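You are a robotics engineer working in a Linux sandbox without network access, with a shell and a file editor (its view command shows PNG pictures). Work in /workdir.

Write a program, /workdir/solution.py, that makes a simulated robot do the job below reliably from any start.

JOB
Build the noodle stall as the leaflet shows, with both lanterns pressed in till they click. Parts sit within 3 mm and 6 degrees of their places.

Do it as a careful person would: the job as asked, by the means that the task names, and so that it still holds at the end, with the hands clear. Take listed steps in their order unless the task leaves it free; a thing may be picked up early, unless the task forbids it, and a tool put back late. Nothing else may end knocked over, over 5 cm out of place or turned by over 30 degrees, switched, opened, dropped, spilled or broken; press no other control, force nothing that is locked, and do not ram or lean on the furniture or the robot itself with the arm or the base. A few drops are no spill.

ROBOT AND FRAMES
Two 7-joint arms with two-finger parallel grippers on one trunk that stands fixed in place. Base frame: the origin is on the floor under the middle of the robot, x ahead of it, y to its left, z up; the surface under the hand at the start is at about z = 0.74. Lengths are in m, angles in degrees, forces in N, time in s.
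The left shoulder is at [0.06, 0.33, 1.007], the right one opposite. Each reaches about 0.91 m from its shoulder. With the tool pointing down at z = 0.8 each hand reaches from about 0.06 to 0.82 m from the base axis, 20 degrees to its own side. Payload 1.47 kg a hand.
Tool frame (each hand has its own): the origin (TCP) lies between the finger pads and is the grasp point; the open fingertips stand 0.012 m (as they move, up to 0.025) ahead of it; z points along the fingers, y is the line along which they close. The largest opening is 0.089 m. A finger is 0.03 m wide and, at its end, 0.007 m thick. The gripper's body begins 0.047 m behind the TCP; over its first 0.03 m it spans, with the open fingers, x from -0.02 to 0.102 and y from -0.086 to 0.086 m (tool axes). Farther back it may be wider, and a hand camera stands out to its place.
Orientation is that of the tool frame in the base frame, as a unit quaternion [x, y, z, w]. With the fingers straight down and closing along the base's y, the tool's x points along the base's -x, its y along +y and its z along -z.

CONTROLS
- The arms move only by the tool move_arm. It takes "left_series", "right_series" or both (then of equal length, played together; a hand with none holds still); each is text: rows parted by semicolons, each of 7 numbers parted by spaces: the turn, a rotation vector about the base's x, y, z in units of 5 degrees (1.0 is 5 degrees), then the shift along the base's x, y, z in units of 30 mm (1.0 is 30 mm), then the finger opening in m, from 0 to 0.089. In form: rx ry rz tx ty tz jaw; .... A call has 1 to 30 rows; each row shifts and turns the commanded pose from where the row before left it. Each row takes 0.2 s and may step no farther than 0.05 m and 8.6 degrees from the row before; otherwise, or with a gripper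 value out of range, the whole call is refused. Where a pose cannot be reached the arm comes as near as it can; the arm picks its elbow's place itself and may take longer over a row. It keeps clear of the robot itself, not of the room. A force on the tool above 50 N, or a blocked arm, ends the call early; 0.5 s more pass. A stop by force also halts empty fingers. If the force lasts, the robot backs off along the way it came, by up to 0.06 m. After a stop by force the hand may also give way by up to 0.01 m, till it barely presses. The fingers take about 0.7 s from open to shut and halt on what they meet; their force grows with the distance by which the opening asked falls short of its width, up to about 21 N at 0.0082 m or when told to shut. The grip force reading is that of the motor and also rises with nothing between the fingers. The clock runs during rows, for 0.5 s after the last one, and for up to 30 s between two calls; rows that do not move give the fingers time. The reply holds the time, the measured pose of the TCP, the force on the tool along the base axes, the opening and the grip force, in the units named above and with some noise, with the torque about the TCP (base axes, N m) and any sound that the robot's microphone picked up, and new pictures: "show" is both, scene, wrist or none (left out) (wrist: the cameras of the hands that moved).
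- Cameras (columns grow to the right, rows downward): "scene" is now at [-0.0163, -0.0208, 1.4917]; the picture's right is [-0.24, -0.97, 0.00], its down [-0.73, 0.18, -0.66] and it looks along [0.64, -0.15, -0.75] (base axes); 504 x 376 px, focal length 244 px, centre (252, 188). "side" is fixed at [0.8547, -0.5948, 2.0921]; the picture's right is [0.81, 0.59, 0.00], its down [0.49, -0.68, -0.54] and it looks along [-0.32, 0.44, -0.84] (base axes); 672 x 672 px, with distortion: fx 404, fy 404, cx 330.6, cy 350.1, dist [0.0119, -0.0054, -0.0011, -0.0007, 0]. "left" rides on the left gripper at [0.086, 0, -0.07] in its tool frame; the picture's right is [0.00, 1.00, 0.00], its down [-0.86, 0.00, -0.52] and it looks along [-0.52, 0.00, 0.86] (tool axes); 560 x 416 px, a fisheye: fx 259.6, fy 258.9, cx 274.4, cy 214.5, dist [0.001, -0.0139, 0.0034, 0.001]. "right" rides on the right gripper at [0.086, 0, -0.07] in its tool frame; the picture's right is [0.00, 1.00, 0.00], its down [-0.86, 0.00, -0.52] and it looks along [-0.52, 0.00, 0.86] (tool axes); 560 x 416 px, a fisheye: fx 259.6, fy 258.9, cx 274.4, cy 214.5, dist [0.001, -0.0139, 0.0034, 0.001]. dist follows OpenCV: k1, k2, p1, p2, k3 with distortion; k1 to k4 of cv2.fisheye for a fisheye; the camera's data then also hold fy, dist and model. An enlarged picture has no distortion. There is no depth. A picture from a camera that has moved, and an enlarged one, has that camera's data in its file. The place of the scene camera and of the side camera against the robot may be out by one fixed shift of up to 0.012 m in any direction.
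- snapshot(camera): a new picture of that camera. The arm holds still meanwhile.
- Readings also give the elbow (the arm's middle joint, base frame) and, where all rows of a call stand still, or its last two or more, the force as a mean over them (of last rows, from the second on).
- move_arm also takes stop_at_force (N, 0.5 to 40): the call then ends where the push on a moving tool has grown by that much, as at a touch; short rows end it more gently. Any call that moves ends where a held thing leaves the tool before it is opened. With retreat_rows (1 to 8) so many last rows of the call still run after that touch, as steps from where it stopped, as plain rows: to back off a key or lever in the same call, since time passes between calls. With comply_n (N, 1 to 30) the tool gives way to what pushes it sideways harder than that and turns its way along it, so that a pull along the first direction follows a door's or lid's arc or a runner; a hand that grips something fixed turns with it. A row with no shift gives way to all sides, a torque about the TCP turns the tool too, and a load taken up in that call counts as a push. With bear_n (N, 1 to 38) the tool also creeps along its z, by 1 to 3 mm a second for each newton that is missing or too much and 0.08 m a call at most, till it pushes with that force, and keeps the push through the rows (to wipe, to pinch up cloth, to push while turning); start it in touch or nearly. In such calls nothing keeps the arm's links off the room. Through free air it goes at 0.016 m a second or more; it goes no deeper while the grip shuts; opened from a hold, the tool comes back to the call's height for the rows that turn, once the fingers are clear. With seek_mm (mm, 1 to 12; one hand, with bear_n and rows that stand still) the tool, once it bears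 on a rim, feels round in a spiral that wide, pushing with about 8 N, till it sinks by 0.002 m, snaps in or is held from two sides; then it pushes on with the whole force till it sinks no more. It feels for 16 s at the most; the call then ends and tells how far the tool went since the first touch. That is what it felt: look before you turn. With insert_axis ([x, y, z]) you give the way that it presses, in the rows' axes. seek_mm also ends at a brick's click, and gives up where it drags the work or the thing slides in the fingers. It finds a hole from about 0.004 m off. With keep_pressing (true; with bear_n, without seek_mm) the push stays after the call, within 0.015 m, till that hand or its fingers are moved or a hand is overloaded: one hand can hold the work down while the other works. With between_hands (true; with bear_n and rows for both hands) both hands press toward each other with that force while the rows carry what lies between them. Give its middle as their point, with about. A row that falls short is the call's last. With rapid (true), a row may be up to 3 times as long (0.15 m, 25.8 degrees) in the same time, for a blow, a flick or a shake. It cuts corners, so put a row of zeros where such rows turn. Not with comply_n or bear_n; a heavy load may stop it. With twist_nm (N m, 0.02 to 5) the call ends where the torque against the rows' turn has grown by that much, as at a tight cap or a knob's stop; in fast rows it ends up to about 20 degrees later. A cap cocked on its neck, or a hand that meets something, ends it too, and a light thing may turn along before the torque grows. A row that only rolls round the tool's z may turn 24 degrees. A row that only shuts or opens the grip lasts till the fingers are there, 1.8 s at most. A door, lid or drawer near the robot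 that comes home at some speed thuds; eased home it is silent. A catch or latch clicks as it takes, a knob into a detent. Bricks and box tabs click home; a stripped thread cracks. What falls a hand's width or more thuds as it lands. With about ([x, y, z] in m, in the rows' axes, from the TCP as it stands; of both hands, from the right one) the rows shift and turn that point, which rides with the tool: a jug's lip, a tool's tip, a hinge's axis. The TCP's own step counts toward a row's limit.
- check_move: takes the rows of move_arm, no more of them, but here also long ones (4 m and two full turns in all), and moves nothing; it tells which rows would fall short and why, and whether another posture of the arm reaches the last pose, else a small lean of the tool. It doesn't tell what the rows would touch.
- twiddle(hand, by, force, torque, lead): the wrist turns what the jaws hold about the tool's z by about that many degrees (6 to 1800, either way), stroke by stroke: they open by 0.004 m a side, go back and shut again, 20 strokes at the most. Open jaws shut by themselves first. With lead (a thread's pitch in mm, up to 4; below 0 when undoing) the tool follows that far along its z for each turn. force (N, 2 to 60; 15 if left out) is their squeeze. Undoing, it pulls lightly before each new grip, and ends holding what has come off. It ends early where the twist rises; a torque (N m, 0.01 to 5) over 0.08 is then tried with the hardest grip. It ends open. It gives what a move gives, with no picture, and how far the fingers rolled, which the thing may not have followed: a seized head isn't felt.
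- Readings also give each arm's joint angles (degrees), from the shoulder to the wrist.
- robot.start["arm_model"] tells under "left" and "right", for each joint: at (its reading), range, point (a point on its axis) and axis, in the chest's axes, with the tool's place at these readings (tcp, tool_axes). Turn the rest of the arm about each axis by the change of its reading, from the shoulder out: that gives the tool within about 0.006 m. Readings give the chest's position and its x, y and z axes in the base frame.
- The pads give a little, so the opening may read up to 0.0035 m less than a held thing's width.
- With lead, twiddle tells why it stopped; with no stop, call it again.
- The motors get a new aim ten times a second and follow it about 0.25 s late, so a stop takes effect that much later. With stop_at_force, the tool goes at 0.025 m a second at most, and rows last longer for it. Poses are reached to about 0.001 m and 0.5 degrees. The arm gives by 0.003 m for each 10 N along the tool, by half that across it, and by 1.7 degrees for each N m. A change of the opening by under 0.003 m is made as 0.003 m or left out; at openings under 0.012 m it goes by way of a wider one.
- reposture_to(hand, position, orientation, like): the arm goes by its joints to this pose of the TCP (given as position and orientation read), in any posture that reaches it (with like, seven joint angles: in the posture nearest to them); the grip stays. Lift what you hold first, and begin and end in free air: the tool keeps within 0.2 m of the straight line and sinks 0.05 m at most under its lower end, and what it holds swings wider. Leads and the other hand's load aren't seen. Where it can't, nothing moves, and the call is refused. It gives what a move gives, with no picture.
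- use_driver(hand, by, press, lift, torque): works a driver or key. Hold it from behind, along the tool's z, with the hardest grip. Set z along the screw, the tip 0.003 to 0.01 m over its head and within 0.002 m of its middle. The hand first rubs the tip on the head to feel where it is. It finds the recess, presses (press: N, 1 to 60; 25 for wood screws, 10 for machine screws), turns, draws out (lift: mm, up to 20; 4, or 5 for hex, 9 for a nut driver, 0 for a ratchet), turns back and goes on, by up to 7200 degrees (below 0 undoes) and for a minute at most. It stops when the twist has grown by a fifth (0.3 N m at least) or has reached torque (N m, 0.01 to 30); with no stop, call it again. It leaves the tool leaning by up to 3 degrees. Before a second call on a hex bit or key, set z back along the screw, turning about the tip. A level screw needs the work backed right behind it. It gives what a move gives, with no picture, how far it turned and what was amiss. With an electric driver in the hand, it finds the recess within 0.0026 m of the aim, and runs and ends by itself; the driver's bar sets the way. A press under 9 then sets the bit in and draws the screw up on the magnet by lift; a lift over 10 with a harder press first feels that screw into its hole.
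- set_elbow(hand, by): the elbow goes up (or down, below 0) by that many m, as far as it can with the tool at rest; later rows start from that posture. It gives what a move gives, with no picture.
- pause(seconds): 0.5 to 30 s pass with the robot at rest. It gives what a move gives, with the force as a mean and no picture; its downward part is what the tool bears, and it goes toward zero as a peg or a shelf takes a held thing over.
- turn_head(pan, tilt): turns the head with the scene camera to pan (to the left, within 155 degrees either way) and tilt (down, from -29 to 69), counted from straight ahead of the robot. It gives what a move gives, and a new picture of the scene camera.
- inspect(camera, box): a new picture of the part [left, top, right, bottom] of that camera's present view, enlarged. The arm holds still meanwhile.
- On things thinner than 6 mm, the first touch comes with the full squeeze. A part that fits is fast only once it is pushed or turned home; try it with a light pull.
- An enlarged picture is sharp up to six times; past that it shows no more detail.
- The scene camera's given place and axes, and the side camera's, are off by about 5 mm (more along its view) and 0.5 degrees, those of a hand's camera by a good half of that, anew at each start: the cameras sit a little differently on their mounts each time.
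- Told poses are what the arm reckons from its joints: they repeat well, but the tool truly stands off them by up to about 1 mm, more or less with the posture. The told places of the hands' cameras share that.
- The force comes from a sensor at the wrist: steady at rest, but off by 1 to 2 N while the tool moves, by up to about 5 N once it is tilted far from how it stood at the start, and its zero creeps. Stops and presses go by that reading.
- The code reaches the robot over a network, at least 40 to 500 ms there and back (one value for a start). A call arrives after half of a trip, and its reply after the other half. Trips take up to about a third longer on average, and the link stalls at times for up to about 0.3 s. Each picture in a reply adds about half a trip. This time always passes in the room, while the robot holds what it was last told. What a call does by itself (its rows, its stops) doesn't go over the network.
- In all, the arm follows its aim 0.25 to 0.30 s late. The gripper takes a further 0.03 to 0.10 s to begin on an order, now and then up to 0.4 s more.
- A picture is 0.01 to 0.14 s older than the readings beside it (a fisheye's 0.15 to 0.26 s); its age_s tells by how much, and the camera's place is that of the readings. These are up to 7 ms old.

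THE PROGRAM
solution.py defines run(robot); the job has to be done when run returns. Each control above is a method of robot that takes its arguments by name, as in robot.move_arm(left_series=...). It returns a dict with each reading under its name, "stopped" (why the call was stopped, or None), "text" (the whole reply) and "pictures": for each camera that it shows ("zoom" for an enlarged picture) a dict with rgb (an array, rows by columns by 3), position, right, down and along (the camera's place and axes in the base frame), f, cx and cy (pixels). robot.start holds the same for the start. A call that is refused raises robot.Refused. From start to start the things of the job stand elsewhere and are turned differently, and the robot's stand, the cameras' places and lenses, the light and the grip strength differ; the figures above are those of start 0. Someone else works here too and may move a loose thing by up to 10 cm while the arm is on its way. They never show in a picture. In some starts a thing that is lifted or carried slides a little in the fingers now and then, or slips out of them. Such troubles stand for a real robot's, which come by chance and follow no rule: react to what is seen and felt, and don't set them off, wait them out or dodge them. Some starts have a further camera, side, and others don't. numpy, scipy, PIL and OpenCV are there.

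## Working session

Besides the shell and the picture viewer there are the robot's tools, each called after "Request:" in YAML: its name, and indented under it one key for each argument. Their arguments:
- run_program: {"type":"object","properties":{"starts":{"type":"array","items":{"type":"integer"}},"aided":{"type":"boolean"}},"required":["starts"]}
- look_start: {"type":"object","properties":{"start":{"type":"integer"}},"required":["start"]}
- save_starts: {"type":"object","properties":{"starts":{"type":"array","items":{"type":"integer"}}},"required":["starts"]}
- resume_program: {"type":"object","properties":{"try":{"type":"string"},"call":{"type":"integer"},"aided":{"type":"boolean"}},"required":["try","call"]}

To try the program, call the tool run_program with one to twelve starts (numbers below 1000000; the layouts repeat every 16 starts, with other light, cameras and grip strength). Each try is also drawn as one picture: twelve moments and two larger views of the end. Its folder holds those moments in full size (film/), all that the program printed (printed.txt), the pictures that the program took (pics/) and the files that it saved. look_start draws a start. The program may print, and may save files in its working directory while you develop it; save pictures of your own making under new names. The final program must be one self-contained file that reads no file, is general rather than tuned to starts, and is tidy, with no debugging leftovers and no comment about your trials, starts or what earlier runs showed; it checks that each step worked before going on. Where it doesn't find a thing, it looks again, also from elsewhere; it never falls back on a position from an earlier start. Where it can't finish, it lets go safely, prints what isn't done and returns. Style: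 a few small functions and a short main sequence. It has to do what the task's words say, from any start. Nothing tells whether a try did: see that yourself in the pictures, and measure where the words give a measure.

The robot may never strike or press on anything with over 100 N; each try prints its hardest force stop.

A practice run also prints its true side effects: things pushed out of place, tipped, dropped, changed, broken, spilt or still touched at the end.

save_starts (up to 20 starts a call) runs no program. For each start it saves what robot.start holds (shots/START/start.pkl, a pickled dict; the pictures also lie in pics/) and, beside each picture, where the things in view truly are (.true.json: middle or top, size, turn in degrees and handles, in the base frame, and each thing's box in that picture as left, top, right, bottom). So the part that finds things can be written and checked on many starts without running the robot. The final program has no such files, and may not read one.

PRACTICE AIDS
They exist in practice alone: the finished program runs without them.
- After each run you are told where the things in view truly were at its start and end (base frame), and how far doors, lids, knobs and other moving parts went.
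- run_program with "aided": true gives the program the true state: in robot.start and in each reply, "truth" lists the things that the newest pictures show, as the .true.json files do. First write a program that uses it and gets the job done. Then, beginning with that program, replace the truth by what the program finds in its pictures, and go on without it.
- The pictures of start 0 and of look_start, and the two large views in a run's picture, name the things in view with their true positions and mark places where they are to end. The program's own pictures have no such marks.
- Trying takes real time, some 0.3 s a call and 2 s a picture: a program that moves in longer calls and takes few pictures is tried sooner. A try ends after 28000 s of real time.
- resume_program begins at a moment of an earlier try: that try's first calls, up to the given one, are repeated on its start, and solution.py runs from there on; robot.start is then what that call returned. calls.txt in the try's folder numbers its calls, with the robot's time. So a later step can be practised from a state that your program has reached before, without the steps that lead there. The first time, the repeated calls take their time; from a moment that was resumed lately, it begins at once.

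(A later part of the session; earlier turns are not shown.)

```bash
cd /workdir; cat src/a_geometry.py src/b_kit.py
```

```text
"""Build the noodle stall in the leaflet's order.

Every part has a model made of convex solids. Parts are found by their colours, measured by
fitting the model's edges to the hand cameras' pictures, and put in with guarded moves.
Lengths are in mm, angles in degrees, and poses are 4 x 4 matrices.
"""
from collections import namedtuple
from contextlib import suppress
from functools import cached_property, lru_cache
from itertools import cycle, product

import cv2
import numpy as np
from numpy.linalg import inv, norm
from scipy.spatial import ConvexHull
from scipy.spatial.transform import Rotation

X, Y, Z = np.eye(3)


class Trouble(Exception):
    """A step did not work."""


# ---------------------------------------------------------------- poses and solids

def dot(a, b):
    return (a * b).sum(-1)


def unit(v):
    return v / np.maximum(norm(v, axis=-1, keepdims=True), 1e-9)


def pose(at=(0, 0, 0), turn=(0, 0, 0)):
    """Pose from a position and a rotation vector; stacks of them give a stack of poses."""
    at, turn = np.broadcast_arrays(np.asarray(at, float), np.asarray(turn, float))
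    T = np.zeros(at.shape[:-1] + (4, 4))
    turns = Rotation.from_rotvec(turn.reshape(-1, 3).copy(), degrees=True)
    T[..., :3, :3] = turns.as_matrix().reshape(at.shape + (3,))
    T[..., :3, 3], T[..., 3, 3] = at, 1
    return T


def spins(angles):
    return pose(turn=np.multiply.outer(angles, Z))


def rotvec(T):
    return Rotation.from_matrix(T[..., :3, :3]).as_rotvec(degrees=True)


def angle(a, b):
    return np.degrees(np.arctan2(norm(np.cross(a, b), axis=-1), dot(a, b)))


def swing(a, b):
    """Rotation vector of the shortest turn from direction a to direction b."""
    return unit(np.cross(a, b) + 1e-7 * np.cross(a, X + 2 * Y)) * angle(a, b)[..., None]


def carry(T, points):
    moved = np.atleast_2d(points) @ np.swapaxes(T[..., :3, :3], -1, -2) + T[..., None, :3, 3]
    return moved[..., 0, :] if np.ndim(points) == 1 else moved


def raised(T, height):
    return pose(np.multiply.outer(height, Z)) @ T


def along_edges(edges, step):
    """Evenly spaced points on the edges, and the edges' directions there."""
    ways = edges[:, 1] - edges[:, 0]
    ends = np.cumsum(norm(ways, axis=1))
    marks = np.arange(step / 2, ends[-1] if len(ends) else 0, step)
    i = np.searchsorted(ends, marks)
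    return edges[i, 1] - unit(ways[i]) * (ends[i] - marks)[:, None], unit(ways[i])


class Solid:
    """A convex solid lofted through rings. An edge is two ends and two face normals."""

    def __init__(self, colour, *rings):
        v = np.array(rings, float)
        w = np.roll(v, -1, 1)
        sides = unit(np.cross((w - v)[:-1] + (w - v)[1:], np.diff(v + w, axis=0)))
        caps = unit(np.cross(v, w).sum(1))[:, None].repeat(v.shape[1], 1)
        faces = np.concatenate([-caps[:1], sides, caps[-1:]])
        around = np.stack([v, w, faces[:-1], faces[1:]], 2)
        lengthwise = np.stack([v[:-1], v[1:], sides, np.roll(sides, 1, 1)], 2)
        self.colour, self.corners = colour, v.reshape(-1, 3)
        self.edges = np.concatenate([around, lengthwise]).reshape(-1, 4, 3)
        self.hull = ConvexHull(self.corners)
        self.planes = np.unique(self.hull.equations.round(5), axis=0)
        self.centre = self.corners.mean(0)
        self.radius = norm(self.corners - self.centre, axis=1).max()

    def depth(self, points):
        """How far inside the solid each point lies."""
        return -(points @ self.planes[:, :3].T + self.planes[:, 3]).max(-1)

    def hides(self, points, eye):
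        outside = points @ self.planes[:, :3].T + self.planes[:, 3] + 0.3
        slope = (eye - points) @ self.planes[:, :3].T
        crossing = -outside / np.where(slope == 0, 1e-9, slope)
        return np.where(slope < 0, crossing, 0).max(1) < np.where(slope >= 0, crossing, 1).min(1)

    def skin(self, area):
        """Points strewn over the surface, one for each such area, and their normals."""
        rng = np.random.default_rng(0)
        triangles = self.corners[self.hull.simplices]
        sizes = norm(np.cross(*(triangles[:, 1:] - triangles[:, :1]).swapaxes(0, 1)), axis=1) / 2
        i = np.searchsorted(np.cumsum(sizes), np.arange(area / 2, sizes.sum(), area))
        weights = rng.dirichlet(np.ones(3), len(i))
        return (triangles[i] * weights[..., None]).sum(1), self.hull.equations[i, :3]


class Shape:
    """Solids, with the outlines of holes (marks) in their top faces."""

    def __init__(self, *solids, marks=()):
        rims = [np.stack([m, np.roll(m, -1, 0), 0 * m + Z, 0 * m - Z], 1) for m in marks]
        self.solids = solids
        self.edges = np.concatenate([s.edges for s in solids] + rims)
        self.corners = np.concatenate([s.corners for s in solids])
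        area = sum(s.hull.area for s in solids) / 300
        skins = [s.skin(area) for s in solids]
        self.skin, self.normals = (np.concatenate(column) for column in zip(*skins))
        self.colours = np.repeat([s.colour for s in solids], [len(p) for p, _ in skins])
        sharp = self.edges[dot(self.edges[:, 2], self.edges[:, 3]) < 0.85]
        self.outline = np.concatenate([self.corners, along_edges(sharp, 5)[0], self.skin])

    def contains(self, points):
        return any((s.depth(points) > 0).any() for s in self.solids)


def circle(radius, z, x=0, y=0):
    a = np.radians(np.arange(0, 360, 15))
    return np.c_[np.cos(a), np.sin(a), 0 * a] * radius + (x, y, z)


def oblong(dx, dy, z, x=0, y=0):
    return np.array([(-1, -1, 0), (1, -1, 0), (1, 1, 0), (-1, 1, 0)]) * (dx / 2, dy / 2, 0) + (x, y, z)


def box(colour, dx, dy, bottom, top, x=0, y=0):
    return Solid(colour, oblong(dx, dy, bottom, x, y), oblong(dx, dy, top, x, y))


def lathe(colour, *profile, x=0, y=0):
    return Solid(colour, *(circle(radius, z, x, y) for radius, z in profile))


def sheet(colour, thickness, *outline):
    """A flat piece standing across x, from its outline in (y, z)."""
    return Solid(colour, *([(x, y, z) for y, z in outline] for x in (-thickness / 2, thickness / 2)))


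def beam(colour, length, *outline):
    """A piece lying along y, from its outline in (x, z)."""
    return Solid(colour, *([(x, y, z) for x, z in outline] for y in (length / 2, -length / 2)))


# ---------------------------------------------------------------- the kit

WOOD, BROWN, BLUE, RED, TEAL, BLACK, WHITE, MAT, TABLE, KNOWN = range(10)
MAT_TOP, TABLE_TOP = -18, -27
PAIR = (-1, 1)


class Kind:
    """A sort of part. It stands on its origin and is gripped across its x axis at its hub.

    colour    what it is searched by
    bites     how far the fingertips may pass the hub, best first
    shifts    how far along y from the hub it may be gripped
    sink      how far it goes down from meeting the stall until it is seated
    turns     the turns about z that leave it the same
    downs     its directions that can point down when it lies about, the steadiest first
    bearer    the sort of part that it rests on, if that is not the base
    holds     other places (y, z) and directions across which it can be gripped to move it aside
    """

    def __init__(self, name, shape, colour, hub=0, width=0, bites=(), shifts=(0,), sink=12,
                 turns=(0, 180), downs=(-Z, X), bearer=None, holds=()):
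        self.name, self.shape, self.colour, self.hub, self.width = name, shape, colour, hub * Z, width
        self.bites, self.shifts, self.sink, self.bearer, self.holds = bites, shifts, sink, bearer, holds
        self.turns, self.round = spins(turns), len(turns) > 2
        self.rests = [self.rest(down) for down in downs]

    def rest(self, down):
        """Its pose on a level floor at z = 0, with the hub over the origin."""
        planes = ConvexHull(self.shape.corners).equations
        clearance = -(planes[:, :3] @ self.shape.skin.mean(0) + planes[:, 3])
        face = planes[np.argmax(planes[:, :3] @ down / clearance), :3]
        T = pose(turn=swing(face, -Z)) @ pose(-self.hub)
        return raised(T, -carry(T, self.shape.corners)[:, 2].min())


def card(colour, length, height):
    y = length / 2
    return Shape(sheet(colour, 4, (2 - y, 0), (y - 2, 0), (y, 2), (y, height), (-y, height), (-y, 2)))


def rails(x, y, length, gap):
    return [box(WOOD, 6, length, MAT_TOP, MAT_TOP + 12.5, x + side * (gap + 6) / 2, y) for side in PAIR]


def bushing(x, y, radius):
    return lathe(WOOD, (radius, MAT_TOP), (radius, MAT_TOP + 12), x=x, y=y)


ANY = range(0, 360, 15)
STOOL = Kind("stool", Shape(lathe(WOOD, (4, 0), (5, 1), (5, 32)),
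                            lathe(BLUE, (12, 32), (12, 40.4), (10.6, 42))),
             BLUE, 36.5, 24, (8, 5, 3), turns=ANY, downs=(X, Z, -Z), holds=[(0, 15, X), (0, 5, X)])
LANTERN = Kind("lantern", Shape(lathe(WOOD, (2.2, 0), (3, 1), (3, 12)), lathe(BLACK, (5.5, 12), (5.5, 15.5)),
                                lathe(BLACK, (3.5, 15.5), (3.5, 45.5)), lathe(BLACK, (6, 77.5), (6, 80.5)),
                                lathe(RED, (6, 45.5), (10.3, 49), (12, 55.5), (12, 67.5), (10.3, 74), (6, 77.5))),
               RED, 61.5, 23, (10, 7, 4), turns=ANY, downs=(X,), holds=[(0, 30, X)])
POST = Kind("post", Shape(lathe(WOOD, (4.5, 0), (6, 1.5), (6, 124)), lathe(WOOD, (3.5, 124), (3.5, 134), (1.9, 136))),
            WOOD, 110, 12, (22, 10, 4), turns=ANY, downs=(X,), holds=[(0, 62, X), (0, 20, X)])
BLOCK = Kind("counter block", Shape(Solid(BROWN, oblong(19, 129, 0), oblong(22, 132, 1.5), oblong(22, 132, 52))),
             BROWN, 42, 22, (12, 6), (0, -15, 15))
PLANK = Kind("counter plank", Shape(box(WOOD, 36, 188, 0, 7),
                                    marks=[circle(11.5, 7), circle(6.75, 7, y=80), circle(6.75, 7, y=-80)]),
             WOOD, 3.5, 36, (7.5, 4.5), (0, -20, 20), sink=84, downs=(-Z,), bearer=POST)
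POT = Kind("pot", Shape(lathe(BLACK, (10, 0), (11, 1), (11, 22)), lathe(WOOD, (12, 22), (12, 24), (3, 27)),
                        lathe(WOOD, (3, 27), (3, 31))),
           (WOOD, BLACK), 22, 24, (10, 6, 3), sink=7, turns=ANY, bearer=PLANK)
GABLE = Kind("gable beam", Shape(sheet(BROWN, 14, (-54, 16), (54, 16), (54, 27.7), (0, 50.4), (-54, 27.7)),
                                 box(BROWN, 14, 112.4, 0, 16),
                                 *(box(BROWN, 14, 7.7, 0, 6, y=side * 60.05) for side in PAIR),
                                 *(box(BROWN, 14, 5.1, 0, 16, y=side * 66.45) for side in PAIR)),
             BROWN, 34, 14, (12, 6), (0, -12, 12), bearer=POST)
CURTAIN = Kind("curtain", Shape(box(WOOD, 5.8, 186.5, 30, 42), box(BLUE, 2, 139, 0, 30)),
               WOOD, 36, 6, (9, 5), (0, -15, 15), sink=10, turns=(0,), downs=(X, -X), bearer=GABLE)
ROOF = Kind("roof", Shape(beam(TEAL, 200, (-72, 3.6), (-72, 0), (0, 30.2), (0, 33.8)),
                          beam(TEAL, 200, (0, 33.8), (0, 30.2), (72, 0), (72, 3.6)),
                          box(BROWN, 14, 200, 30.6, 49.3), marks=[oblong(4.5, 85.2, 49.3)]),
            TEAL, 42, 14, (8, 5, 2), (0, -20, 20), sink=18, turns=(0,), downs=(-Z,), bearer=GABLE)
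MENU = Kind("menu wall", card(WOOD, 136, 108), WOOD, 98, 4, (15, 8), (0, -15, 15), turns=(0,), downs=(X, -X))
WINDOW = Kind("window wall", card(WOOD, 64, 78), WOOD, 68, 4, (15, 8), downs=(X,))
SIGN = Kind("sign", card(WHITE, 84, 42), WHITE, 32, 4, (12, 6), sink=9, turns=(0,), downs=(X, -X), bearer=ROOF)

# The base and the bench round it, measured from the middle of the four post holes.
PLATE = box(WOOD, 170, 200, MAT_TOP, 0, x=-20)
BASE = Kind("base", Shape(PLATE, marks=[
    *(circle(6.2, 0, x, y) for x in (-48, 48) for y in (-80, 80)),
    *(circle(5.2, 0, -87, y) for y in (-46, 0, 46)), *(circle(3.15, 0, -87, y) for y in (-86, 86)),
    *(oblong(65.1, 4.4, 0, 5, y) for y in (-80, 80)), oblong(4.4, 137.1, 0, 48), oblong(23.2, 133.2, 0, -48)]),
    WOOD, turns=(0,), downs=(-Z,))
BENCH = Kind("bench", Shape(
    box(MAT, 327, 836, TABLE_TOP, MAT_TOP, x=-75.5),
    *(box(WOOD, 48, 8, MAT_TOP, -8, -210, y) for y in (-40, 50)),
    *rails(-163, -270, 111, 3), *rails(-115, 300, 110, 4.5), *rails(-211, 300, 68, 4.5),
    *rails(-163, 250, 50, 4.5), *rails(-163, 350, 50, 4.5),
    *(bushing(55, y, 12) for y in (-165, -225, -285, -345)), *(bushing(-5, y, 11) for y in (-165, -225, -285)),
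    bushing(-5, -345, 9), bushing(-65, -345, 9),
    box(BLUE, 280, 270, TABLE_TOP, 80, 245, -490), box(WHITE, 1200, 100, TABLE_TOP, 2000, 0, -675)), MAT)
BASE_ON_MAT = Kind("base", Shape(PLATE, *(box(MAT, 170, 40, TABLE_TOP, MAT_TOP, -20, y) for y in (-125, 125))),
                   WOOD, turns=(0,), downs=(-Z,))
LEAFLET = Kind("leaflet", Shape(beam(WHITE, 420, (0, 0), (130, 0), (125.5, 269))), WHITE, turns=(0,), downs=(-Z,))

# What is packed: in a rack (x, y, z) or loose (None).
PACKED = [(ROOF, None), (BLOCK, None), *[(GABLE, None)] * 2, *[(LANTERN, None)] * 2, *[(STOOL, None)] * 3,
          (POT, None), (PLANK, (-210, 5, -8)), (CURTAIN, (-163, -270, MAT_TOP)), (MENU, (-115, 300, MAT_TOP)),
          (SIGN, (-211, 300, MAT_TOP)), *((WINDOW, (-163, y, MAT_TOP)) for y in (250, 350)),
          *((POST, (55, y, MAT_TOP)) for y in (-165, -225, -285, -345))]

# The leaflet's steps: what goes where on the base.
STEPS = [(BLOCK, pose((-48, 0, -12))), *((STOOL, pose((-87, y, -12))) for y in (0, 46, -46)),
         (MENU, pose((48, 0, -12))), *((WINDOW, pose((5, y, -12), 90 * Z)) for y in (-80, 80)),
         *((POST, pose((x, y, -12))) for x in (48, -48) for y in (80, -80)),
         (PLANK, pose((-48, 0, 40))),
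         (POT, pose((-48, 0, 40))), *((LANTERN, pose((-87, y, -12))) for y in (86, -86)),
         *((GABLE, pose((0, y, 112), 90 * Z)) for y in (80, -80)),
         (CURTAIN, pose((-60, 0, 88))), (ROOF, pose((0, 0, 133))), (SIGN, pose((0, 0, 173.3)))]


class Thing:
    """A part, or anything else that is in the way, and where it is (None: not known)."""

    def __init__(self, kind, T=None):
        self.kind, self.shape, self.T, self.goal, self.lost = kind, kind.shape, T, None, False

    @property
    def hub(self):
        return carry(self.T, self.kind.hub)

    @property
    def corners(self):
        return carry(self.T, self.shape.corners)

    def aligned(self, goal):
        """Of the poses that are as good as the goal, the one nearest to the present pose."""
        choices = goal @ (spins(np.arange(0, 360, 0.25)) if self.kind.round else self.kind.turns)
        return choices[np.argmin(norm(rotvec(inv(choices) @ self.T), axis=1))]

    def error(self, goal):
        """How far its middle is from that pose, and by how much it is turned from it."""
        offset = inv(self.aligned(goal)) @ self.T
        middle = (self.shape.corners.min(0) + self.shape.corners.max(0)) / 2
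        return norm(carry(offset, middle) - middle), norm(rotvec(offset))
```

```bash
cd /workdir; cat src/c_vision.py src/d_arm.py
```

```text
# ---------------------------------------------------------------- seeing

# Colours as (log red/green, log blue/green).
PALETTE = [(WOOD, 0.35, -0.63), (WOOD, 0.38, -0.85), (BROWN, 0.56, -0.52), (BROWN, 0.85, -0.6),
           (RED, 1.7, -0.3), (BLUE, -0.55, 0.38), (TEAL, -0.75, -0.1), (BLUE, -0.25, 0.25),
           (WHITE, 0.05, -0.05), (MAT, -0.09, -0.14), (TABLE, 0.2, -0.32)]


def camera_pose(picture):
    T = pose(np.array(picture["position"]) * 1000)
    axes = np.column_stack([picture[axis] for axis in ("right", "down", "along")])
    T[:3, :3] = Rotation.from_matrix(axes).as_matrix()
    return T


class View:
    """An enlarged picture (these have no distortion) with its camera's pose and what hangs before it."""

    def __init__(self, picture, T, screens=()):
        self.rgb, self.T, self.screens = picture["rgb"].astype(np.float32), T, list(screens)
        self.f, self.centre = picture["f"], np.array([picture["cx"], picture["cy"]]) - 0.5
        self.size = np.array(self.rgb.shape[1::-1])
        self.tones = cv2.GaussianBlur(16 * np.sqrt(self.rgb + 4), (0, 0), 0.8)

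    def project(self, points, camera=None):
        local = carry(inv(self.T if camera is None else camera), points)
        return local[..., :2] / np.maximum(local[..., 2:], 1) * self.f + self.centre

    def shows(self, pixels, border=0):
        return ((pixels >= border) & (pixels <= self.size - 1 - border)).all(-1)

    def on_level(self, pixels, z):
        rays = np.c_[(pixels - self.centre) / self.f, np.ones(len(pixels))] @ self.T[:3, :3].T
        return self.T[:3, 3] + rays * (z - self.T[2, 3]) / np.minimum(rays[:, 2:], -0.01)

    @cached_property
    def names(self):
        """Each pixel's colour name."""
        smooth = cv2.GaussianBlur(self.rgb, (0, 0), 1)
        light = np.log(smooth + 6) + 0.35 * (smooth / 255) ** 4
        red, blue = light[..., 0] - light[..., 1], light[..., 2] - light[..., 1]
        nearest = np.argmin([(red - r) ** 2 + (blue - b) ** 2 for _, r, b in PALETTE], 0)
        names = np.array([name for name, _, _ in PALETTE], np.uint8)[nearest]
        bright = smooth.max(2)
        dark = bright < np.maximum(cv2.blur(bright, (25, 25)) * 0.65, np.where(names == WHITE, 70, 28))
        names[dark & np.isin(names, (WHITE, MAT, TABLE))] = BLACK
        return names

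    def colours(self, known):
        """The colour names, with KNOWN where a known thing stands that is not the mat."""
        mask = np.zeros_like(self.names)
        for thing in known + self.screens:
            for solid in thing.shape.solids:
                corners = carry(thing.T, solid.corners)
                corners = corners[dot(corners - self.T[:3, 3], self.T[:3, 2]) > 15]
                if len(corners) and solid.colour != MAT:
                    hull = cv2.convexHull(self.project(corners).round().astype(np.int32))
                    alike = np.isin(self.names, (solid.colour, BLACK, TABLE) + (WOOD,) * (solid.colour == BROWN))
                    mask |= cv2.polylines(cv2.fillConvexPoly(0 * mask, hull, 1), [hull], True, 1, 4) & alike
        return np.where(mask, KNOWN, self.names)

    def contrast(self, pixels, normals, reach):
        """The strength of edges across each normal, from -reach to reach pixels."""
        line = pixels[:, None] + np.arange(-reach - 1, reach + 2)[:, None] * normals[:, None]
        aside = normals[:, None, ::-1] * (1.5, -1.5)
        tones = sum(cv2.remap(self.tones, (line + k * aside).astype(np.float32), None, cv2.INTER_LINEAR,
                              borderMode=cv2.BORDER_REPLICATE) for k in (-1, 0, 1))
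        return norm(tones[:, 2:] - tones[:, :-2], axis=2) / 6


def hidden(points, eye, things):
    """Which points these things hide from the eye."""
    result = np.zeros(len(points), bool)
    for thing in things:
        local, origin = carry(inv(thing.T), points), carry(inv(thing.T), eye)
        rays = unit(local - origin)
        for solid in thing.shape.solids:
            near = ~result & (norm(np.cross(rays, solid.centre - origin), axis=1) < solid.radius)
            if near.any() and solid.depth(origin) < 0:
                result[near] = solid.hides(local[near], origin)
    return result


def visible_edges(thing, view, others):
    """Points on the thing's edges that the view should show, and the edges' normals in the picture."""
    edges, eye = thing.shape.edges, carry(inv(thing.T), view.T[:3, 3])
    first, second = (dot(edges[:, i], eye - edges[:, 0]) > 0 for i in (2, 3))
    drawn = (first != second) | (first & (dot(edges[:, 2], edges[:, 3]) < 0.85))
    points, ways = along_edges(edges[drawn], 4 * norm(eye - thing.kind.hub) / view.f)
    points, ahead = carry(thing.T, points), carry(thing.T, points + ways)
    keep = view.shows(view.project(points), 5)
    keep[keep] = ~hidden(points[keep], view.T[:3, 3], [thing] + others + view.screens)
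    return points[keep], unit(view.project(ahead[keep]) - view.project(points[keep]))[:, ::-1] * (1, -1)


def nearest_edges(contrast, expected, window):
    """For each row of contrast: the offset of the edge that suits the expected one, and its strength."""
    before, peak, after = contrast[:, :-2], contrast[:, 1:-1], contrast[:, 2:]
    offsets = np.arange(peak.shape[1]) - peak.shape[1] // 2
    offsets = offsets + (0.5 * (before - after) / np.minimum(before - 2 * peak + after, -1e-6)).clip(-1, 1)
    strength = np.where((peak >= before) & (peak > after) & (peak > 2), peak / (peak + 4), 0)
    best = np.argmax(strength * np.exp(-0.5 * ((offsets - expected[:, None]) / window) ** 2), 1)
    rows = np.arange(len(best))
    return offsets[rows, best], strength[rows, best]


def best_match(contrast, jacobian, spread):
    """The step within the spread that lays the most model points on edges."""
    rng, step = np.random.default_rng(0), np.zeros(len(spread))
    chosen = rng.permutation(len(contrast))[:300]
    strength, jacobian = (contrast / (contrast + 6))[chosen].astype(np.float32), jacobian[chosen]
    reach = strength.shape[1] // 2
    for share, blur in ((1, 2.5), (0.35, 1.5), (0.12, 0.7)):
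        smooth = cv2.GaussianBlur(strength, (0, 1), blur)
        trials = step + rng.normal(size=(3000, len(spread))) * spread * share * rng.uniform(0.1, 1.3, (3000, 1))
        columns = (trials @ jacobian.T + reach).round().clip(0, 2 * reach).astype(int)
        scores = smooth[np.arange(len(smooth)), columns].mean(1) - 0.004 * ((trials / spread) ** 2).sum(1)
        step = trials[np.argmax(scores)]
    return step


def fit(thing, views, others, spread, axes=np.eye(4), camera_spread=(0,) * 6):
    """Move the thing until its edges lie on the pictures' edges; return the share of them that do.

    spread says how far its pose may be off, in shifts along and turns about the given axes.
    With camera_spread, one correction to the views' cameras is found and applied as well.
    """
    frame = pose(thing.hub, rotvec(axes))
    spread = np.r_[spread, camera_spread].astype(float)
    basis, spread = np.eye(12)[spread > 0], spread[spread > 0]
    total = np.zeros(len(spread))

    def motions(step):
        twist = step @ basis
        return frame @ pose(twist[:3], twist[3:6]) @ inv(frame), pose(twist[6:9], twist[9:])

    nudges = [motions(step) for step in 0.1 * np.eye(len(spread))]
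    for reach in (45, 8, 6):
        jacobian, contrast = [], []
        for view in views:
            points, normals = visible_edges(thing, view, others)
            if len(points):
                pixels = view.project(points)
                jacobian.append(np.column_stack([dot(view.project(carry(move, points), view.T @ camera) - pixels,
                                                     normals) * 10 for move, camera in nudges]))
                contrast.append(view.contrast(pixels, normals, reach))
        if sum(map(len, contrast)) < 15:
            return 0.0
        jacobian, contrast = np.concatenate(jacobian), np.concatenate(contrast)
        step = best_match(contrast, jacobian, spread) if reach > 8 else 0 * total
        for window in (3, 2, 1.5, 1, 1):
            offsets, strength = nearest_edges(contrast, jacobian @ step, window)
            weighted = jacobian.T * strength / (1 + ((offsets - jacobian @ step) / (0.6 * window)) ** 2) ** 2
            step = np.linalg.solve(weighted @ jacobian + np.diag(spread ** -2), weighted @ offsets - total / spread ** 2)
        move, camera = motions(step)
        total, thing.T = total + step, move @ thing.T
        for view in views:
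            view.T = view.T @ camera
    return float(np.mean((strength > 0) & (np.abs(offsets - jacobian @ step) < 1.2)))


def colour_fill(shape, poses, views, colours):
    """For each pose, how well the pictures' colours bear the shape out, from -1 to 1."""
    gain, weight = np.zeros(len(poses)), np.full(len(poses), 10.0)
    points, normals = carry(poses, shape.skin), shape.normals @ poses[:, :3, :3].swapaxes(1, 2)
    for view, names in zip(views, colours):
        pixels = view.project(points)
        facing = dot(normals, unit(view.T[:3, 3] - points)).clip(0) * view.shows(pixels)
        u, v = np.moveaxis(pixels.clip(0, view.size - 1).round().astype(int), -1, 0)
        seen = names[v, u]
        gain += dot(facing, np.where(seen == shape.colours, 1, -1 * np.isin(seen, (MAT, TABLE))))
        weight += dot(facing, np.where(seen == KNOWN, 0.3, 1))
    return gain / weight


def guesses(kind, views, colours, floor):
    """Likely poses of a loose thing, best first. floor gives the height under points (NaN: not there)."""
    rng, found = np.random.default_rng(0), []
    grid = np.ptp(kind.shape.corners, axis=0).max() / 12 + 3
    patches = [np.argwhere(cv2.erode(np.isin(names, kind.colour).astype(np.uint8), np.ones((3, 3))))[::2, ::-1]
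               for names in colours]

    def placed(rest, places):
        at = np.c_[places[:, :2], np.nan_to_num(floor(places), nan=floor(None))]
        return pose(at, places[:, 2:] * Z) @ rest

    for rest in kind.rests:
        height = floor(None) + carry(rest, kind.hub)[2]
        spots = np.concatenate([view.on_level(pixels, height)[:, :2] for view, pixels in zip(views, patches)])
        cells, counts = np.unique((spots[np.isfinite(floor(spots))] / grid).round(), axis=0, return_counts=True)
        yaws = range(0, 360, 15) if abs(rest[2, 2]) < 0.9 else [0] if kind.round else range(-90, 90, 15)
        places = np.array([(*cell * grid, yaw) for cell in cells[np.argsort(-counts)[:3000 // len(yaws)]] for yaw in yaws])
        if len(places):
            fills = colour_fill(kind.shape, placed(rest, places), views, colours)
            for _ in range(4):
                place = places[np.argmax(fills)]
                fills[norm(places[:, :2] - place[:2], axis=1) < 2.5 * grid] = -2
                for share in (1, 0.5, 0.2):
                    trials = place + rng.normal(size=(200, 3)) * (grid, grid, 12) * share * (np.arange(200) > 0)[:, None]
                    scores = colour_fill(kind.shape, placed(rest, trials), views, colours)
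                    place = trials[np.argmax(scores)]
                found.append((scores.max(), placed(rest, place[None])[0]))
    return [T for fill, T in sorted(found, key=lambda guess: -guess[0]) if fill > 0.15]


def ribbing(T, views):
    """How plainly the pictures show rows of tiles on the front slope of a roof in this pose."""
    points = carry(T, [(-x, y, 33.8 - 0.42 * x) for x in range(20, 65) for y in (-60, 0, 60)])
    contrasts = []
    for view in views:
        pixels, above = view.project(points), angle(view.T[:3, 3] - points, Z) < 45
        across = unit(view.project(points + T[:3, 0]) - pixels)
        contrasts.append(view.contrast(pixels, across, 0)[above & view.shows(pixels, 5)])
    return np.median(np.r_[np.concatenate(contrasts).ravel(), 0])


def best_fit(kind, poses, views, spread, least):
    """Fit from each of these poses; the best outcome, or None if too few edges bear it out."""
    trials = [Thing(kind, T) for T in poses]
    supports = [fit(trial, views, [], spread) for trial in trials]
    return trials[np.argmax(supports)].T if max(supports, default=0) > least else None


# ---------------------------------------------------------------- the arms

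DOWN = pose(turn=180 * Y)
LOOKING_JAW, WIDEST_JAW = 60, 88
STILL = [0] * 6


def fingertip(opening):
    """How far the fingertips stand ahead of the tool point."""
    return np.sqrt(55 ** 2 - (opening / 2 - 9) ** 2) - 29.9


@lru_cache(None)
def gripper(narrow, wide):
    """The room that the hand takes up, in the tool frame, while it opens from narrow to wide."""
    tip, root, solids = fingertip(narrow), fingertip(wide), []
    for side in PAIR:
        def ring(dx, outer, z):
            outer = min(wide / 2 + outer, 90)
            return oblong(dx, outer - narrow / 2, z, y=side * (outer + narrow / 2) / 2)
        solids += [Solid(BLACK, ring(31, 7, root - 45), ring(31, 7, tip - 3), ring(26, 7, tip)),
                   Solid(BLACK, ring(20, 13, root - 45), ring(20, 13, tip - 10)),
                   Solid(BLACK, ring(30, 19, root - 55), ring(30, 19, tip - 37)),
                   Solid(BLACK, ring(26, 55, -95), ring(26, 55, tip - 55), ring(26, 30, tip - 44))]
    solids += [Solid(WHITE, oblong(84, 112, -155), oblong(80, 112, -85), oblong(58, 110, -42, x=5)),
               box(BLACK, 30, 50, -122, -78, x=-46), lathe(WHITE, (48, -290), (48, -155)),
               beam(BLACK, 34, (70, -61), (30, -115), (30, -145), (116, -100), (116, -61))]
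    return Kind("hand", Shape(*solids), BLACK, downs=())


def steps_to(start, end, length, turn=6):
    """Poses on the straight way to the end, at most this far apart."""
    shift, about = end[:3, 3] - start[:3, 3], rotvec(end @ inv(start))
    count = int(max(norm(shift) / length, norm(about) / turn)) + 1
    shares = np.arange(1, count + 1)[:, None] / count
    return list(pose(start[:3, 3] + shares * shift, shares * about) @ pose(turn=rotvec(start)))


class Arm:
    """One arm with its gripper and camera. aim is the pose it was last told, T the pose it reports."""

    def __init__(self, robot, side):
        self.robot, self.side, self.load, self.drift = robot, side, None, np.eye(4)
        joints = robot.start["arm_model"][side]
        self.shoulder = (np.array(robot.start["chest position"]) + joints["point"][1]) * 1000
        self.roll_sign = np.sign(np.dot(joints["axis"][6], joints["tool_axes"][2]))
        self.turn_sign = np.sign(joints["axis"][0][2])
        self.read(robot.start)
        self.aim, self.jaw, self.bias = self.T, self.width, self.force
        self.lens = robot.start["pictures"][side]
        self.mount, self.correction = inv(self.T) @ camera_pose(self.lens), np.eye(4)

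    def read(self, reply):
        def value(name):
            return np.array(reply[f"{self.side}_{name}"], float)
        turn = Rotation.from_quat(value("orientation")).as_rotvec(degrees=True)
        self.T = self.drift @ pose(value("position") * 1000, turn)
        self.width, self.force = float(value("gripper_width")) * 1000, value("contact_force")
        self.elbow, self.joints = value("elbow") * 1000, value("joint angles")
        self.roll = self.roll_sign * self.joints[6]
        self.stopped, self.text = reply["stopped"], reply["text"]
        if self.load:
            self.load.T = self.T @ self.hold

    def posture(self, T):
        """With the elbow up: the strain of these tool poses (inf: out of reach), the roll, wrist and elbow."""
        axis = T[..., :3, 2]
        flange = T[..., :3, 3] - 247 * axis
        forearm = unit(flange - self.shoulder)
        for _ in range(5):
            offset = unit(forearm - dot(forearm, axis)[..., None] * axis)
            wrist = flange - 76 * offset
            out, reach = unit(wrist - self.shoulder), norm(wrist - self.shoulder, axis=-1)
            up = unit(Z - out[..., 2:] * out)
            bend = np.arccos(((reach ** 2 + 351 ** 2 - 298 ** 2) / (702 * reach)).clip(-1, 1))[..., None]
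            forearm = np.cos(bend + 0.22) * out - np.sin(bend + 0.22) * up
        roll = np.degrees(np.arctan2(-dot(offset, T[..., :3, 1]), dot(offset, T[..., :3, 0])))
        limits = [(reach - 590) / 48, (210 - norm((wrist - self.shoulder)[..., :2], axis=-1)) / 80,
                  (np.abs(angle(forearm, axis) - 85) - 45) / 22]
        strain = sum(np.where(limit > 1, np.inf, limit.clip(0) ** 2) for limit in limits)
        return strain, roll, wrist, wrist - 351 * (np.cos(bend) * out - np.sin(bend) * up)

    def strain(self, T):
        strain, roll = self.posture(T)[:2]
        return strain + np.where(np.abs(roll) > 162, np.inf, ((np.abs(roll) - 120) / 40).clip(0) ** 2)

    def hand(self):
        return Thing(gripper(round(self.width), round(self.width)), self.T)

    def outline(self):
        """Points on the hand and on what it holds, in the tool frame."""
        width = round(self.width if self.load else self.jaw)
        points = gripper(width, width).shape.outline
        return np.r_[points, carry(self.hold, self.load.shape.outline)] if self.load else points

    def rows(self, path):
        poses = np.array([self.aim, *path])
        return np.c_[rotvec(poses[1:] @ inv(poses[:-1])) / 5, np.diff(poses[:, :3, 3], axis=0) / 30]

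    def series(self, rows):
        lines = (" ".join(f"{value:.5f}" for value in [*row, self.jaw / 1000]) for row in rows)
        return {f"{self.side}_series": "; ".join(lines)}

    def reaches(self, path):
        try:
            return "short" not in self.robot.check_move(**self.series(self.rows(path)))["text"]
        except self.robot.Refused:
            return False

    def send(self, rows, **options):
        self.read(self.robot.move_arm(**self.series(rows), **options))
        if self.load and self.width < self.span * 0.6:
            part, self.load, self.aim = self.load, None, self.T
            part.lost = True
            raise Trouble(f"the {part.kind.name} slipped out of the fingers")

    def follow(self, path, **options):
        """Run through the poses, one a row. Returns whether it got to the end."""
        for first in range(0, len(path), 29):
            poses = path[first:first + 29]
            self.send([*self.rows(poses), STILL], **options)
            self.aim = poses[-1]
            offset = inv(self.aim) @ self.T
            off = max(norm(offset[:3, 3]), 2 * norm(rotvec(offset)))
            if self.stopped or off > 1.8 and not options:
                self.aim = self.T
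            if self.stopped or off > 10:
                return False
        return True

    def move(self, T, length=20):
        if not self.follow(steps_to(self.aim, T, length)):
            raise Trouble(f"the {self.side} arm did not get through")

    def settle(self, T, within=0.35):
        """Move to the pose and take out what the readings say is left over."""
        self.move(T, 8)
        for _ in range(3):
            offset = inv(T) @ self.T
            if norm((self.T - T)[:2, 3]) < within and norm(rotvec(offset)) < within:
                break
            self.move(self.aim @ inv(offset), 8)
        self.bias = self.force

    def lower(self, distance, force, length):
        """Go straight down until something resists. Returns whether anything did."""
        start, height = self.aim, self.T[2, 3]
        if self.follow(steps_to(start, raised(start, -distance), length), stop_at_force=force):
            return False
        self.aim = raised(start, self.T[2, 3] - height)
        return True

    def relax(self):
        """Give way until nothing pushes on the tool."""
        for _ in range(4):
            push = self.force - self.bias
            if norm(push) > 1.6:
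                self.send([np.r_[0, 0, 0, push * 0.4 / 30], STILL])
        self.aim = self.T

    def press(self, force):
        """Push down with this force while giving way to the sides. Returns whether something clicked."""
        self.send([STILL] * 8, bear_n=force, comply_n=1.5, insert_axis=[0, 0, -1])
        clicked = "snap" in self.text or "click" in self.text
        self.relax()
        return clicked

    def seek(self, radius, force):
        """Feel round for the hole under what the hand holds, and push it down there."""
        self.send([STILL], bear_n=force, seek_mm=radius, insert_axis=[0, 0, -1])
        self.relax()

    def grip(self, opening):
        self.jaw = opening
        self.send([STILL])

    def lift_elbow(self):
        shortfall = self.posture(self.T)[3][2] - self.elbow[2]
        if shortfall > 20:
            self.read(self.robot.set_elbow(hand=self.side, by=(shortfall - 8) / 1000))
            self.aim = self.T

    def twisted(self):
        return np.abs(self.joints[[0, 2, 4]]).max() > 110 or self.joints[5] < 10

    def untwist(self):
        """Change to a posture that leaves every joint room to turn. The hand must be in free air."""
        T = inv(self.drift) @ self.aim
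        x, y, _ = T[:3, 3] - self.shoulder
        like = [40 + self.turn_sign * np.degrees(np.arctan2(y, x)), -35, -35, 125, -20, 80,
                self.roll_sign * self.posture(self.aim)[1]]
        with suppress(self.robot.Refused):
            self.read(self.robot.reposture_to(hand=self.side, position=(T[:3, 3] / 1000).tolist(), like=like,
                                              orientation=Rotation.from_matrix(T[:3, :3]).as_quat().tolist()))
            self.aim = self.T

    def look(self, points):
        """An enlarged picture that shows these points."""
        local = carry(inv(self.T @ self.mount), points)
        pixels = unit(local[:, :2]) * np.radians(angle(local, Z)).clip(0, 0.8)[:, None] * self.lens["f"]
        picture = enlarge(self.robot, self.side, self.lens, pixels)
        return View(picture, self.drift @ camera_pose(picture) @ self.correction, [self.hand()])

    def correct(self, change):
        """Take it that the arm stands off its readings by this much more."""
        self.drift, self.T, self.aim = change @ self.drift, change @ self.T, change @ self.aim
        if self.load:
            self.load.T = self.T @ self.hold


class Head:
    """The head's camera. drift is how far it stands off its told pose."""

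    def __init__(self, robot):
        self.robot, self.lens, self.drift = robot, robot.start["pictures"]["scene"], np.eye(4)

    def turn(self, pan):
        self.lens = self.robot.turn_head(pan=pan, tilt=48)["pictures"]["scene"]

    def look(self, points=None):
        """An enlarged picture that shows these points, or all that there is to see."""
        local = np.array([(-9, -9, 1), (9, 9, 1)]) if points is None else \
            carry(inv(self.drift @ camera_pose(self.lens)), points)
        picture = enlarge(self.robot, "scene", self.lens, local[:, :2] / local[:, 2:] * self.lens["f"])
        return View(picture, self.drift @ camera_pose(picture))

    def correct(self, change):
        self.drift = change @ self.drift


def enlarge(robot, camera, lens, pixels):
    """The part of a camera's view round these pixels, which are counted from its centre."""
    size, centre = np.array(lens["rgb"].shape[1::-1]), np.array([lens["cx"], lens["cy"]])
    low, high = pixels.min(0) + centre, pixels.max(0) + centre
    half = np.maximum((high - low) / 2 + 10, 48).clip(0, size / 2)
    middle = ((low + high) / 2).clip(half, size - half)
    return robot.inspect(camera=camera, box=np.r_[middle - half, middle + half].astype(int).tolist())["pictures"]["zoom"]
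```

```bash
cd /workdir; cat src/e_plan.py
```

```text
# ---------------------------------------------------------------- planning

JAWS = pose(turn=180 * unit(X + Y))
GAP = 5


class Ground:
    """A height map of things, in cells of 1 mm, widened by several margins."""
    CORNER, SIZE, MARGINS = np.array([-200, -900]), np.array([1400, 1700]), (2, 5, 9, 16, 55)

    def __init__(self, things, level):
        heights = np.full(self.SIZE, level, np.float32)
        for thing in things:
            for solid in thing.shape.solids:
                corners = carry(thing.T, solid.corners)[:, :2] - self.CORNER
                low, high = (np.clip(v, 0, self.SIZE).astype(int) for v in (corners.min(0), corners.max(0) + 2))
                x, y = (axis + corner for axis, corner in zip(np.ogrid[low[0]:high[0], low[1]:high[1]], self.CORNER))
                top, bottom = np.full(high - low, np.inf), np.full(high - low, -np.inf)
                for a, b, c, d in solid.planes @ inv(thing.T):
                    if c > 1e-4:
                        top = np.minimum(top, (a * x + b * y + d) / -c)
                    else:
                        bottom = np.maximum(bottom, (a * x + b * y + d) / max(-c, 1e-4))
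                patch = heights[low[0]:high[0], low[1]:high[1]]
                np.maximum(patch, top, out=patch, where=top >= bottom)
        self.level, self.maps = level, {}
        for before, margin in zip((0,) + self.MARGINS, self.MARGINS):
            form = cv2.MORPH_ELLIPSE if margin < 20 else cv2.MORPH_RECT
            heights = cv2.dilate(heights, cv2.getStructuringElement(form, (2 * (margin - before) + 1,) * 2))
            self.maps[margin] = heights

    def overlap(self, points, margin):
        """How far each set of points must rise to clear everything within that margin sideways."""
        i, j = np.moveaxis((points[..., :2] - self.CORNER + 0.5).clip(0, self.SIZE - 1).astype(int), -1, 0)
        return (self.maps[margin][i, j] - points[..., 2]).max(-1)

    def arm_overlap(self, arm, poses):
        wrist, elbow = arm.posture(poses)[2:]
        return self.overlap(np.stack([wrist + share * (elbow - wrist) for share in (0, 0.2, 0.4)], -2), 55) + 60

    def crowding(self, arm, poses, hand):
        """A cost for how near the hand comes to things at these poses (inf: it touches)."""
        points = carry(poses, hand.shape.outline)
        costs = [np.where(self.overlap(points, margin) > -1.5, cost, 0) for margin, cost in ((2, np.inf), (5, 3), (9, 1))]
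        return sum(costs) + np.where(self.arm_overlap(arm, poses) > 0, np.inf, 0)

    def rise(self, arm, poses, points):
        """How far these poses must rise for the hand and its load to pass freely."""
        return np.maximum(self.overlap(carry(poses, points), 16) + 14, self.arm_overlap(arm, poses))


def sweep(start, end, whole_turns, bulge, power):
    """Tool poses from start to end, turning about the vertical by so many whole turns more.

    The higher the power, the more upright the tool is on the way.
    """
    leans = [swing(-Z, T[:3, 2]) for T in (start, end)]
    first, last = (pose(turn=-lean) @ pose(turn=rotvec(T)) for lean, T in zip(leans, (start, end)))
    yaw, shift = rotvec(last @ inv(first))[2] + 360 * whole_turns, (end - start)[:3, 3]
    tilting = norm(leans[1] - leans[0]) if power == 1 else power * norm(leans, axis=1).max()
    t = np.linspace(0, 1, int(max((norm(shift) + 3 * norm(bulge)) / 24, (abs(yaw) + tilting) / 7)) + 2)[:, None]
    at = start[:3, 3] + t * shift + np.sin(np.pi * t) * bulge
    return pose(at, (1 - t) ** power * leans[0] + t ** power * leans[1]) @ spins(t[:, 0] * yaw) @ first


def route(arm, end, ground, points, onward=()):
    """The lowest free way for the hand to that pose: straight up, across, and straight down.

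    The arm must be able to go on from there through the onward poses. None if there is no such way.
    """
    options = []
    for bulge, power, whole_turns in product((0 * X, -70 * X, 70 * X, 90 * Y, -90 * Y), (1, 4), (0, 1, -1)):
        path = sweep(arm.aim, end, whole_turns, bulge, power)
        roll = np.unwrap(arm.posture(path)[1], period=360)
        roll += 360 * np.round((arm.roll - roll[0]) / 360)
        over_loose = ground.level + 68 - carry(path, points)[..., 2].min(1)
        needed = path[:, 2, 3] + np.maximum(ground.rise(arm, path, points), over_loose).clip(0)
        apart = np.abs(np.subtract.outer(*[np.arange(len(path))] * 2))
        path[:, 2, 3] = (needed - 15 * (apart - 1).clip(0)).max(1)
        strain = arm.posture(path)[0].clip(0, 4).max() + (np.abs(roll[len(path) // 5:]).max() - 165).clip(0) / 10
        options.append((norm(bulge) + len(path) / 2 + np.ptp(np.r_[path[:, 2, 3], end[2, 3]]) + 20 * strain, path))
    for _, path in sorted(options, key=lambda option: option[0])[:16]:
        if arm.reaches([*path[:-1:len(path) // 22 + 1], path[-1], end, *onward]):
            return steps_to(arm.aim, path[0], 20) + list(path) + steps_to(path[-1], end, 20)
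    return None


Grip = namedtuple("Grip", "pose width opening cost")


def grip_on(kind, frame, bite, gap, cost):
    """The grip that closes along the frame's x axis, comes along its -z and passes its origin by the bite."""
    points = carry(inv(frame), kind.shape.outline)
    between = points[(np.abs(points[:, 1]) < 15) & (points[:, 2] > -bite) & (points[:, 2] < 25)]
    width = int(round(np.ptp(between[:, 0]))) if len(between) else 0
    if not 3 < width < WIDEST_JAW - 2:
        return None
    T = frame @ pose((between[:, 0].max() - width / 2) * X) @ JAWS @ pose((bite - fingertip(width)) * Z)
    grip = Grip(T, width, min(max(width + 2 * gap, 16), WIDEST_JAW), cost)
    hand = open_hand(grip).shape
    return None if kind.shape.contains(carry(T, hand.outline)) or hand.contains(carry(inv(T), kind.shape.outline)) else grip


def open_hand(grip):
    return gripper(grip.width + 1, grip.opening)


@lru_cache(None)
def proper_grips(kind):
    """The grips by which such a part can be put in, in the part's frame."""
    pitches, asides = (range(-180, 180, 10), (0, -7, 7)) if kind.round else (range(-40, 41, 10), (0,))
    grips = []
    for shift, pitch, flip, bite, aside in product(kind.shifts, pitches, (0, 180), kind.bites, asides):
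        frame = pose(kind.hub + shift * Y, pitch * X) @ spins(flip) @ pose(aside * Y)
        end_on = max(0, 1 - angle(carry(frame, (0, 86, 70 + fingertip(kind.width) - bite)) - kind.hub, Z) / 40)
        cost = abs(shift) / 25 + abs(aside) / 14 + 2 * (1 - bite / kind.bites[0]) + 2 * end_on
        grips.append(grip_on(kind, frame, bite, GAP, cost))
    return [grip for grip in grips if grip]


@lru_cache(None)
def makeshift_grips(kind):
    """More grips, which are good enough to move such a part aside."""
    grips = []
    for (y, z, across), pitch, flip in product([(0, kind.hub[2], X), *kind.holds], range(-180, 180, 15), (0, 180)):
        for bite, skew in product((8, 4, 2), (0, -25, 25) if kind.round else (0,)):
            frame = pose((0, y, z), swing(X, across)) @ pose(turn=pitch * X) @ spins(flip + skew)
            grips.append(grip_on(kind, frame, bite, 3, 1 + 6 / bite + abs(skew) / 10))
    return proper_grips(kind) + [grip for grip in grips if grip]


class Station:
    """A place where a part is taken or put down, with the tool's poses there for each grip."""

    def __init__(self, kind, T, grips, ground):
        lying = kind.round and abs(T[2, 2]) < 0.9
        level = spins(np.degrees(np.arctan2(-T[2, 0], T[2, 1])) if lying else 0)
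        self.kind, self.grips, self.ground, self.known = kind, grips, ground, {}
        self.tools = T @ level @ kind.turns @ np.array([grip.pose for grip in grips])[:, None]

    def awkward(self, arm):
        """For each grip and each of the part's turns, what speaks against it for this arm."""
        if arm not in self.known:
            lean, cant = angle(self.tools[..., :3, 2], -Z), np.abs(self.tools[..., 2, 1])
            cost = np.where((lean > 62) | (cant > 0.3), np.inf, lean / 40 + (lean / 45) ** 2 + 10 * cant)
            tools = self.tools[np.isfinite(cost)]
            cost[np.isfinite(cost)] += arm.strain(tools) + arm.strain(raised(tools, 60 + self.kind.sink))
            self.known[arm] = cost
        return self.known[arm]

    def choices(self, arm, grip):
        """The tool poses with this grip that the arm can take, and their whole costs."""
        if (arm, grip) not in self.known:
            cost = self.awkward(arm)[grip]
            tools = self.tools[grip][np.isfinite(cost)]
            cost = cost[np.isfinite(cost)] + self.ground.crowding(arm, tools, open_hand(self.grips[grip]))
            self.known[arm, grip] = tools[np.isfinite(cost)], cost[np.isfinite(cost)]
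        return self.known[arm, grip]


Transfer = namedtuple("Transfer", "cost arm grip here there final", defaults=(np.inf, None, None, None, None, True))


def plan_transfer(start, end, arms):
    """The best arm, and its poses here and there, to take a part from one station to another in one grip."""
    best, costs = Transfer(), np.array([grip.cost for grip in start.grips])
    for rank, arm in enumerate(arms):
        least = rank + costs + start.awkward(arm).min(1) + end.awkward(arm).min(1)
        for grip in np.argsort(least):
            if least[grip] >= best.cost:
                break
            here, cost_here = start.choices(arm, grip)
            there, cost_there = end.choices(arm, grip) if len(here) else ((), ())
            if len(there):
                rolls = arm.posture(here)[1][:, None], arm.posture(there)[1]
                turning = np.abs(rolls[0] - rolls[1]) / 300 + np.abs(rolls[0] - arm.roll) / 600
                total = rank + costs[grip] + cost_here[:, None] + cost_there + turning
                i, j = np.unravel_index(np.argmin(total), total.shape)
                if total[i, j] < best.cost:
                    best = Transfer(total[i, j], arm, start.grips[grip], here[i], there[j])
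    return best


def free_places(kind, base, ground):
    """Poses in which such a part can be put down on the mat, well clear of everything."""
    places = np.array(list(product(range(-210, 61, 30), range(-390, 391, 30), [MAT_TOP], range(0, 360, 30))))
    poses = np.concatenate([base @ pose(places[:, :3], places[:, 3:] * Z) @ rest for rest in kind.rests[:2]])
    poses = poses[np.random.default_rng(0).permutation(len(poses))[:2000]]
    x, y, _ = np.moveaxis(carry(inv(base) @ poses, kind.shape.corners), -1, 0)
    on_mat = ((x > -230) & (x < 80) & (np.abs(y) < 410)).all(1)
    poses = poses[on_mat & (ground.overlap(carry(poses, kind.shape.outline), 16) < 1)]
    return poses[np.argsort(ground.overlap(carry(poses, kind.shape.corners), 55).clip(10) // 15, kind="stable")]


def plan_move(part, goal, arms, base, ground):
    """The transfer to the goal or, if one grip won't do that well, to a place on the mat from where it will."""
    kind = part.kind
    end = Station(kind, goal, proper_grips(kind), ground)
    best = plan_transfer(Station(kind, part.T, end.grips, ground), end, arms)
    if best.cost > 12:
        start = Station(kind, part.T, makeshift_grips(kind), ground)
        for tried, T in enumerate(free_places(kind, base, ground)[:120]):
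            if tried > 20 and best.arm:
                break
            cost = 2 + plan_transfer(Station(kind, T, end.grips, ground), end, arms).cost
            if cost < best.cost:
                first = plan_transfer(start, Station(kind, T, start.grips, ground), arms)
                best = min(best, first._replace(cost=cost + first.cost, final=False), key=lambda move: move.cost)
    return best


def plan_look(point, arms, ground, things, distance, slant, roll, aside):
    """The arm and the tool pose to see the point from about that distance and slant, at about that roll."""
    leans = [0 * X] + [lean * carry(spins(way), X) for lean in (12, 25, 40) for way in range(0, 360, 30)]
    turns = (pose(turn=leans)[:, None] @ spins(range(0, 360, 15)) @ DOWN).reshape(-1, 4, 4)
    hand, options = gripper(LOOKING_JAW, LOOKING_JAW).shape.outline, []
    for (rank, arm), stretch in product(enumerate(arms), (1, 1.3, 1.7)):
        cameras = turns @ arm.mount
        sight = unit(cameras[:, :3, :3] @ (aside, -0.14, 1))
        poses = pose(point - stretch * distance * sight - cameras[:, :3, 3]) @ turns
        wanted = arm.roll if roll is None else roll
        costs = (2 * rank + 5 * (stretch - 1) + arm.strain(poses) + angle(turns[:, :3, 2], -Z) / 40
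                 + np.abs(angle(sight, -Z) - slant) / 15 + np.abs(arm.posture(poses)[1] - wanted) / 60)
        options += [(cost, arm, T) for cost, T in zip(costs, poses) if cost < np.inf]
    for _, arm, T in sorted(options, key=lambda option: option[0]):
        if ground.rise(arm, T, hand) < 0 and not hidden(point[None], (T @ arm.mount)[:3, 3], things)[0]:
            return arm, T
    raise Trouble("no free place to look from")
```

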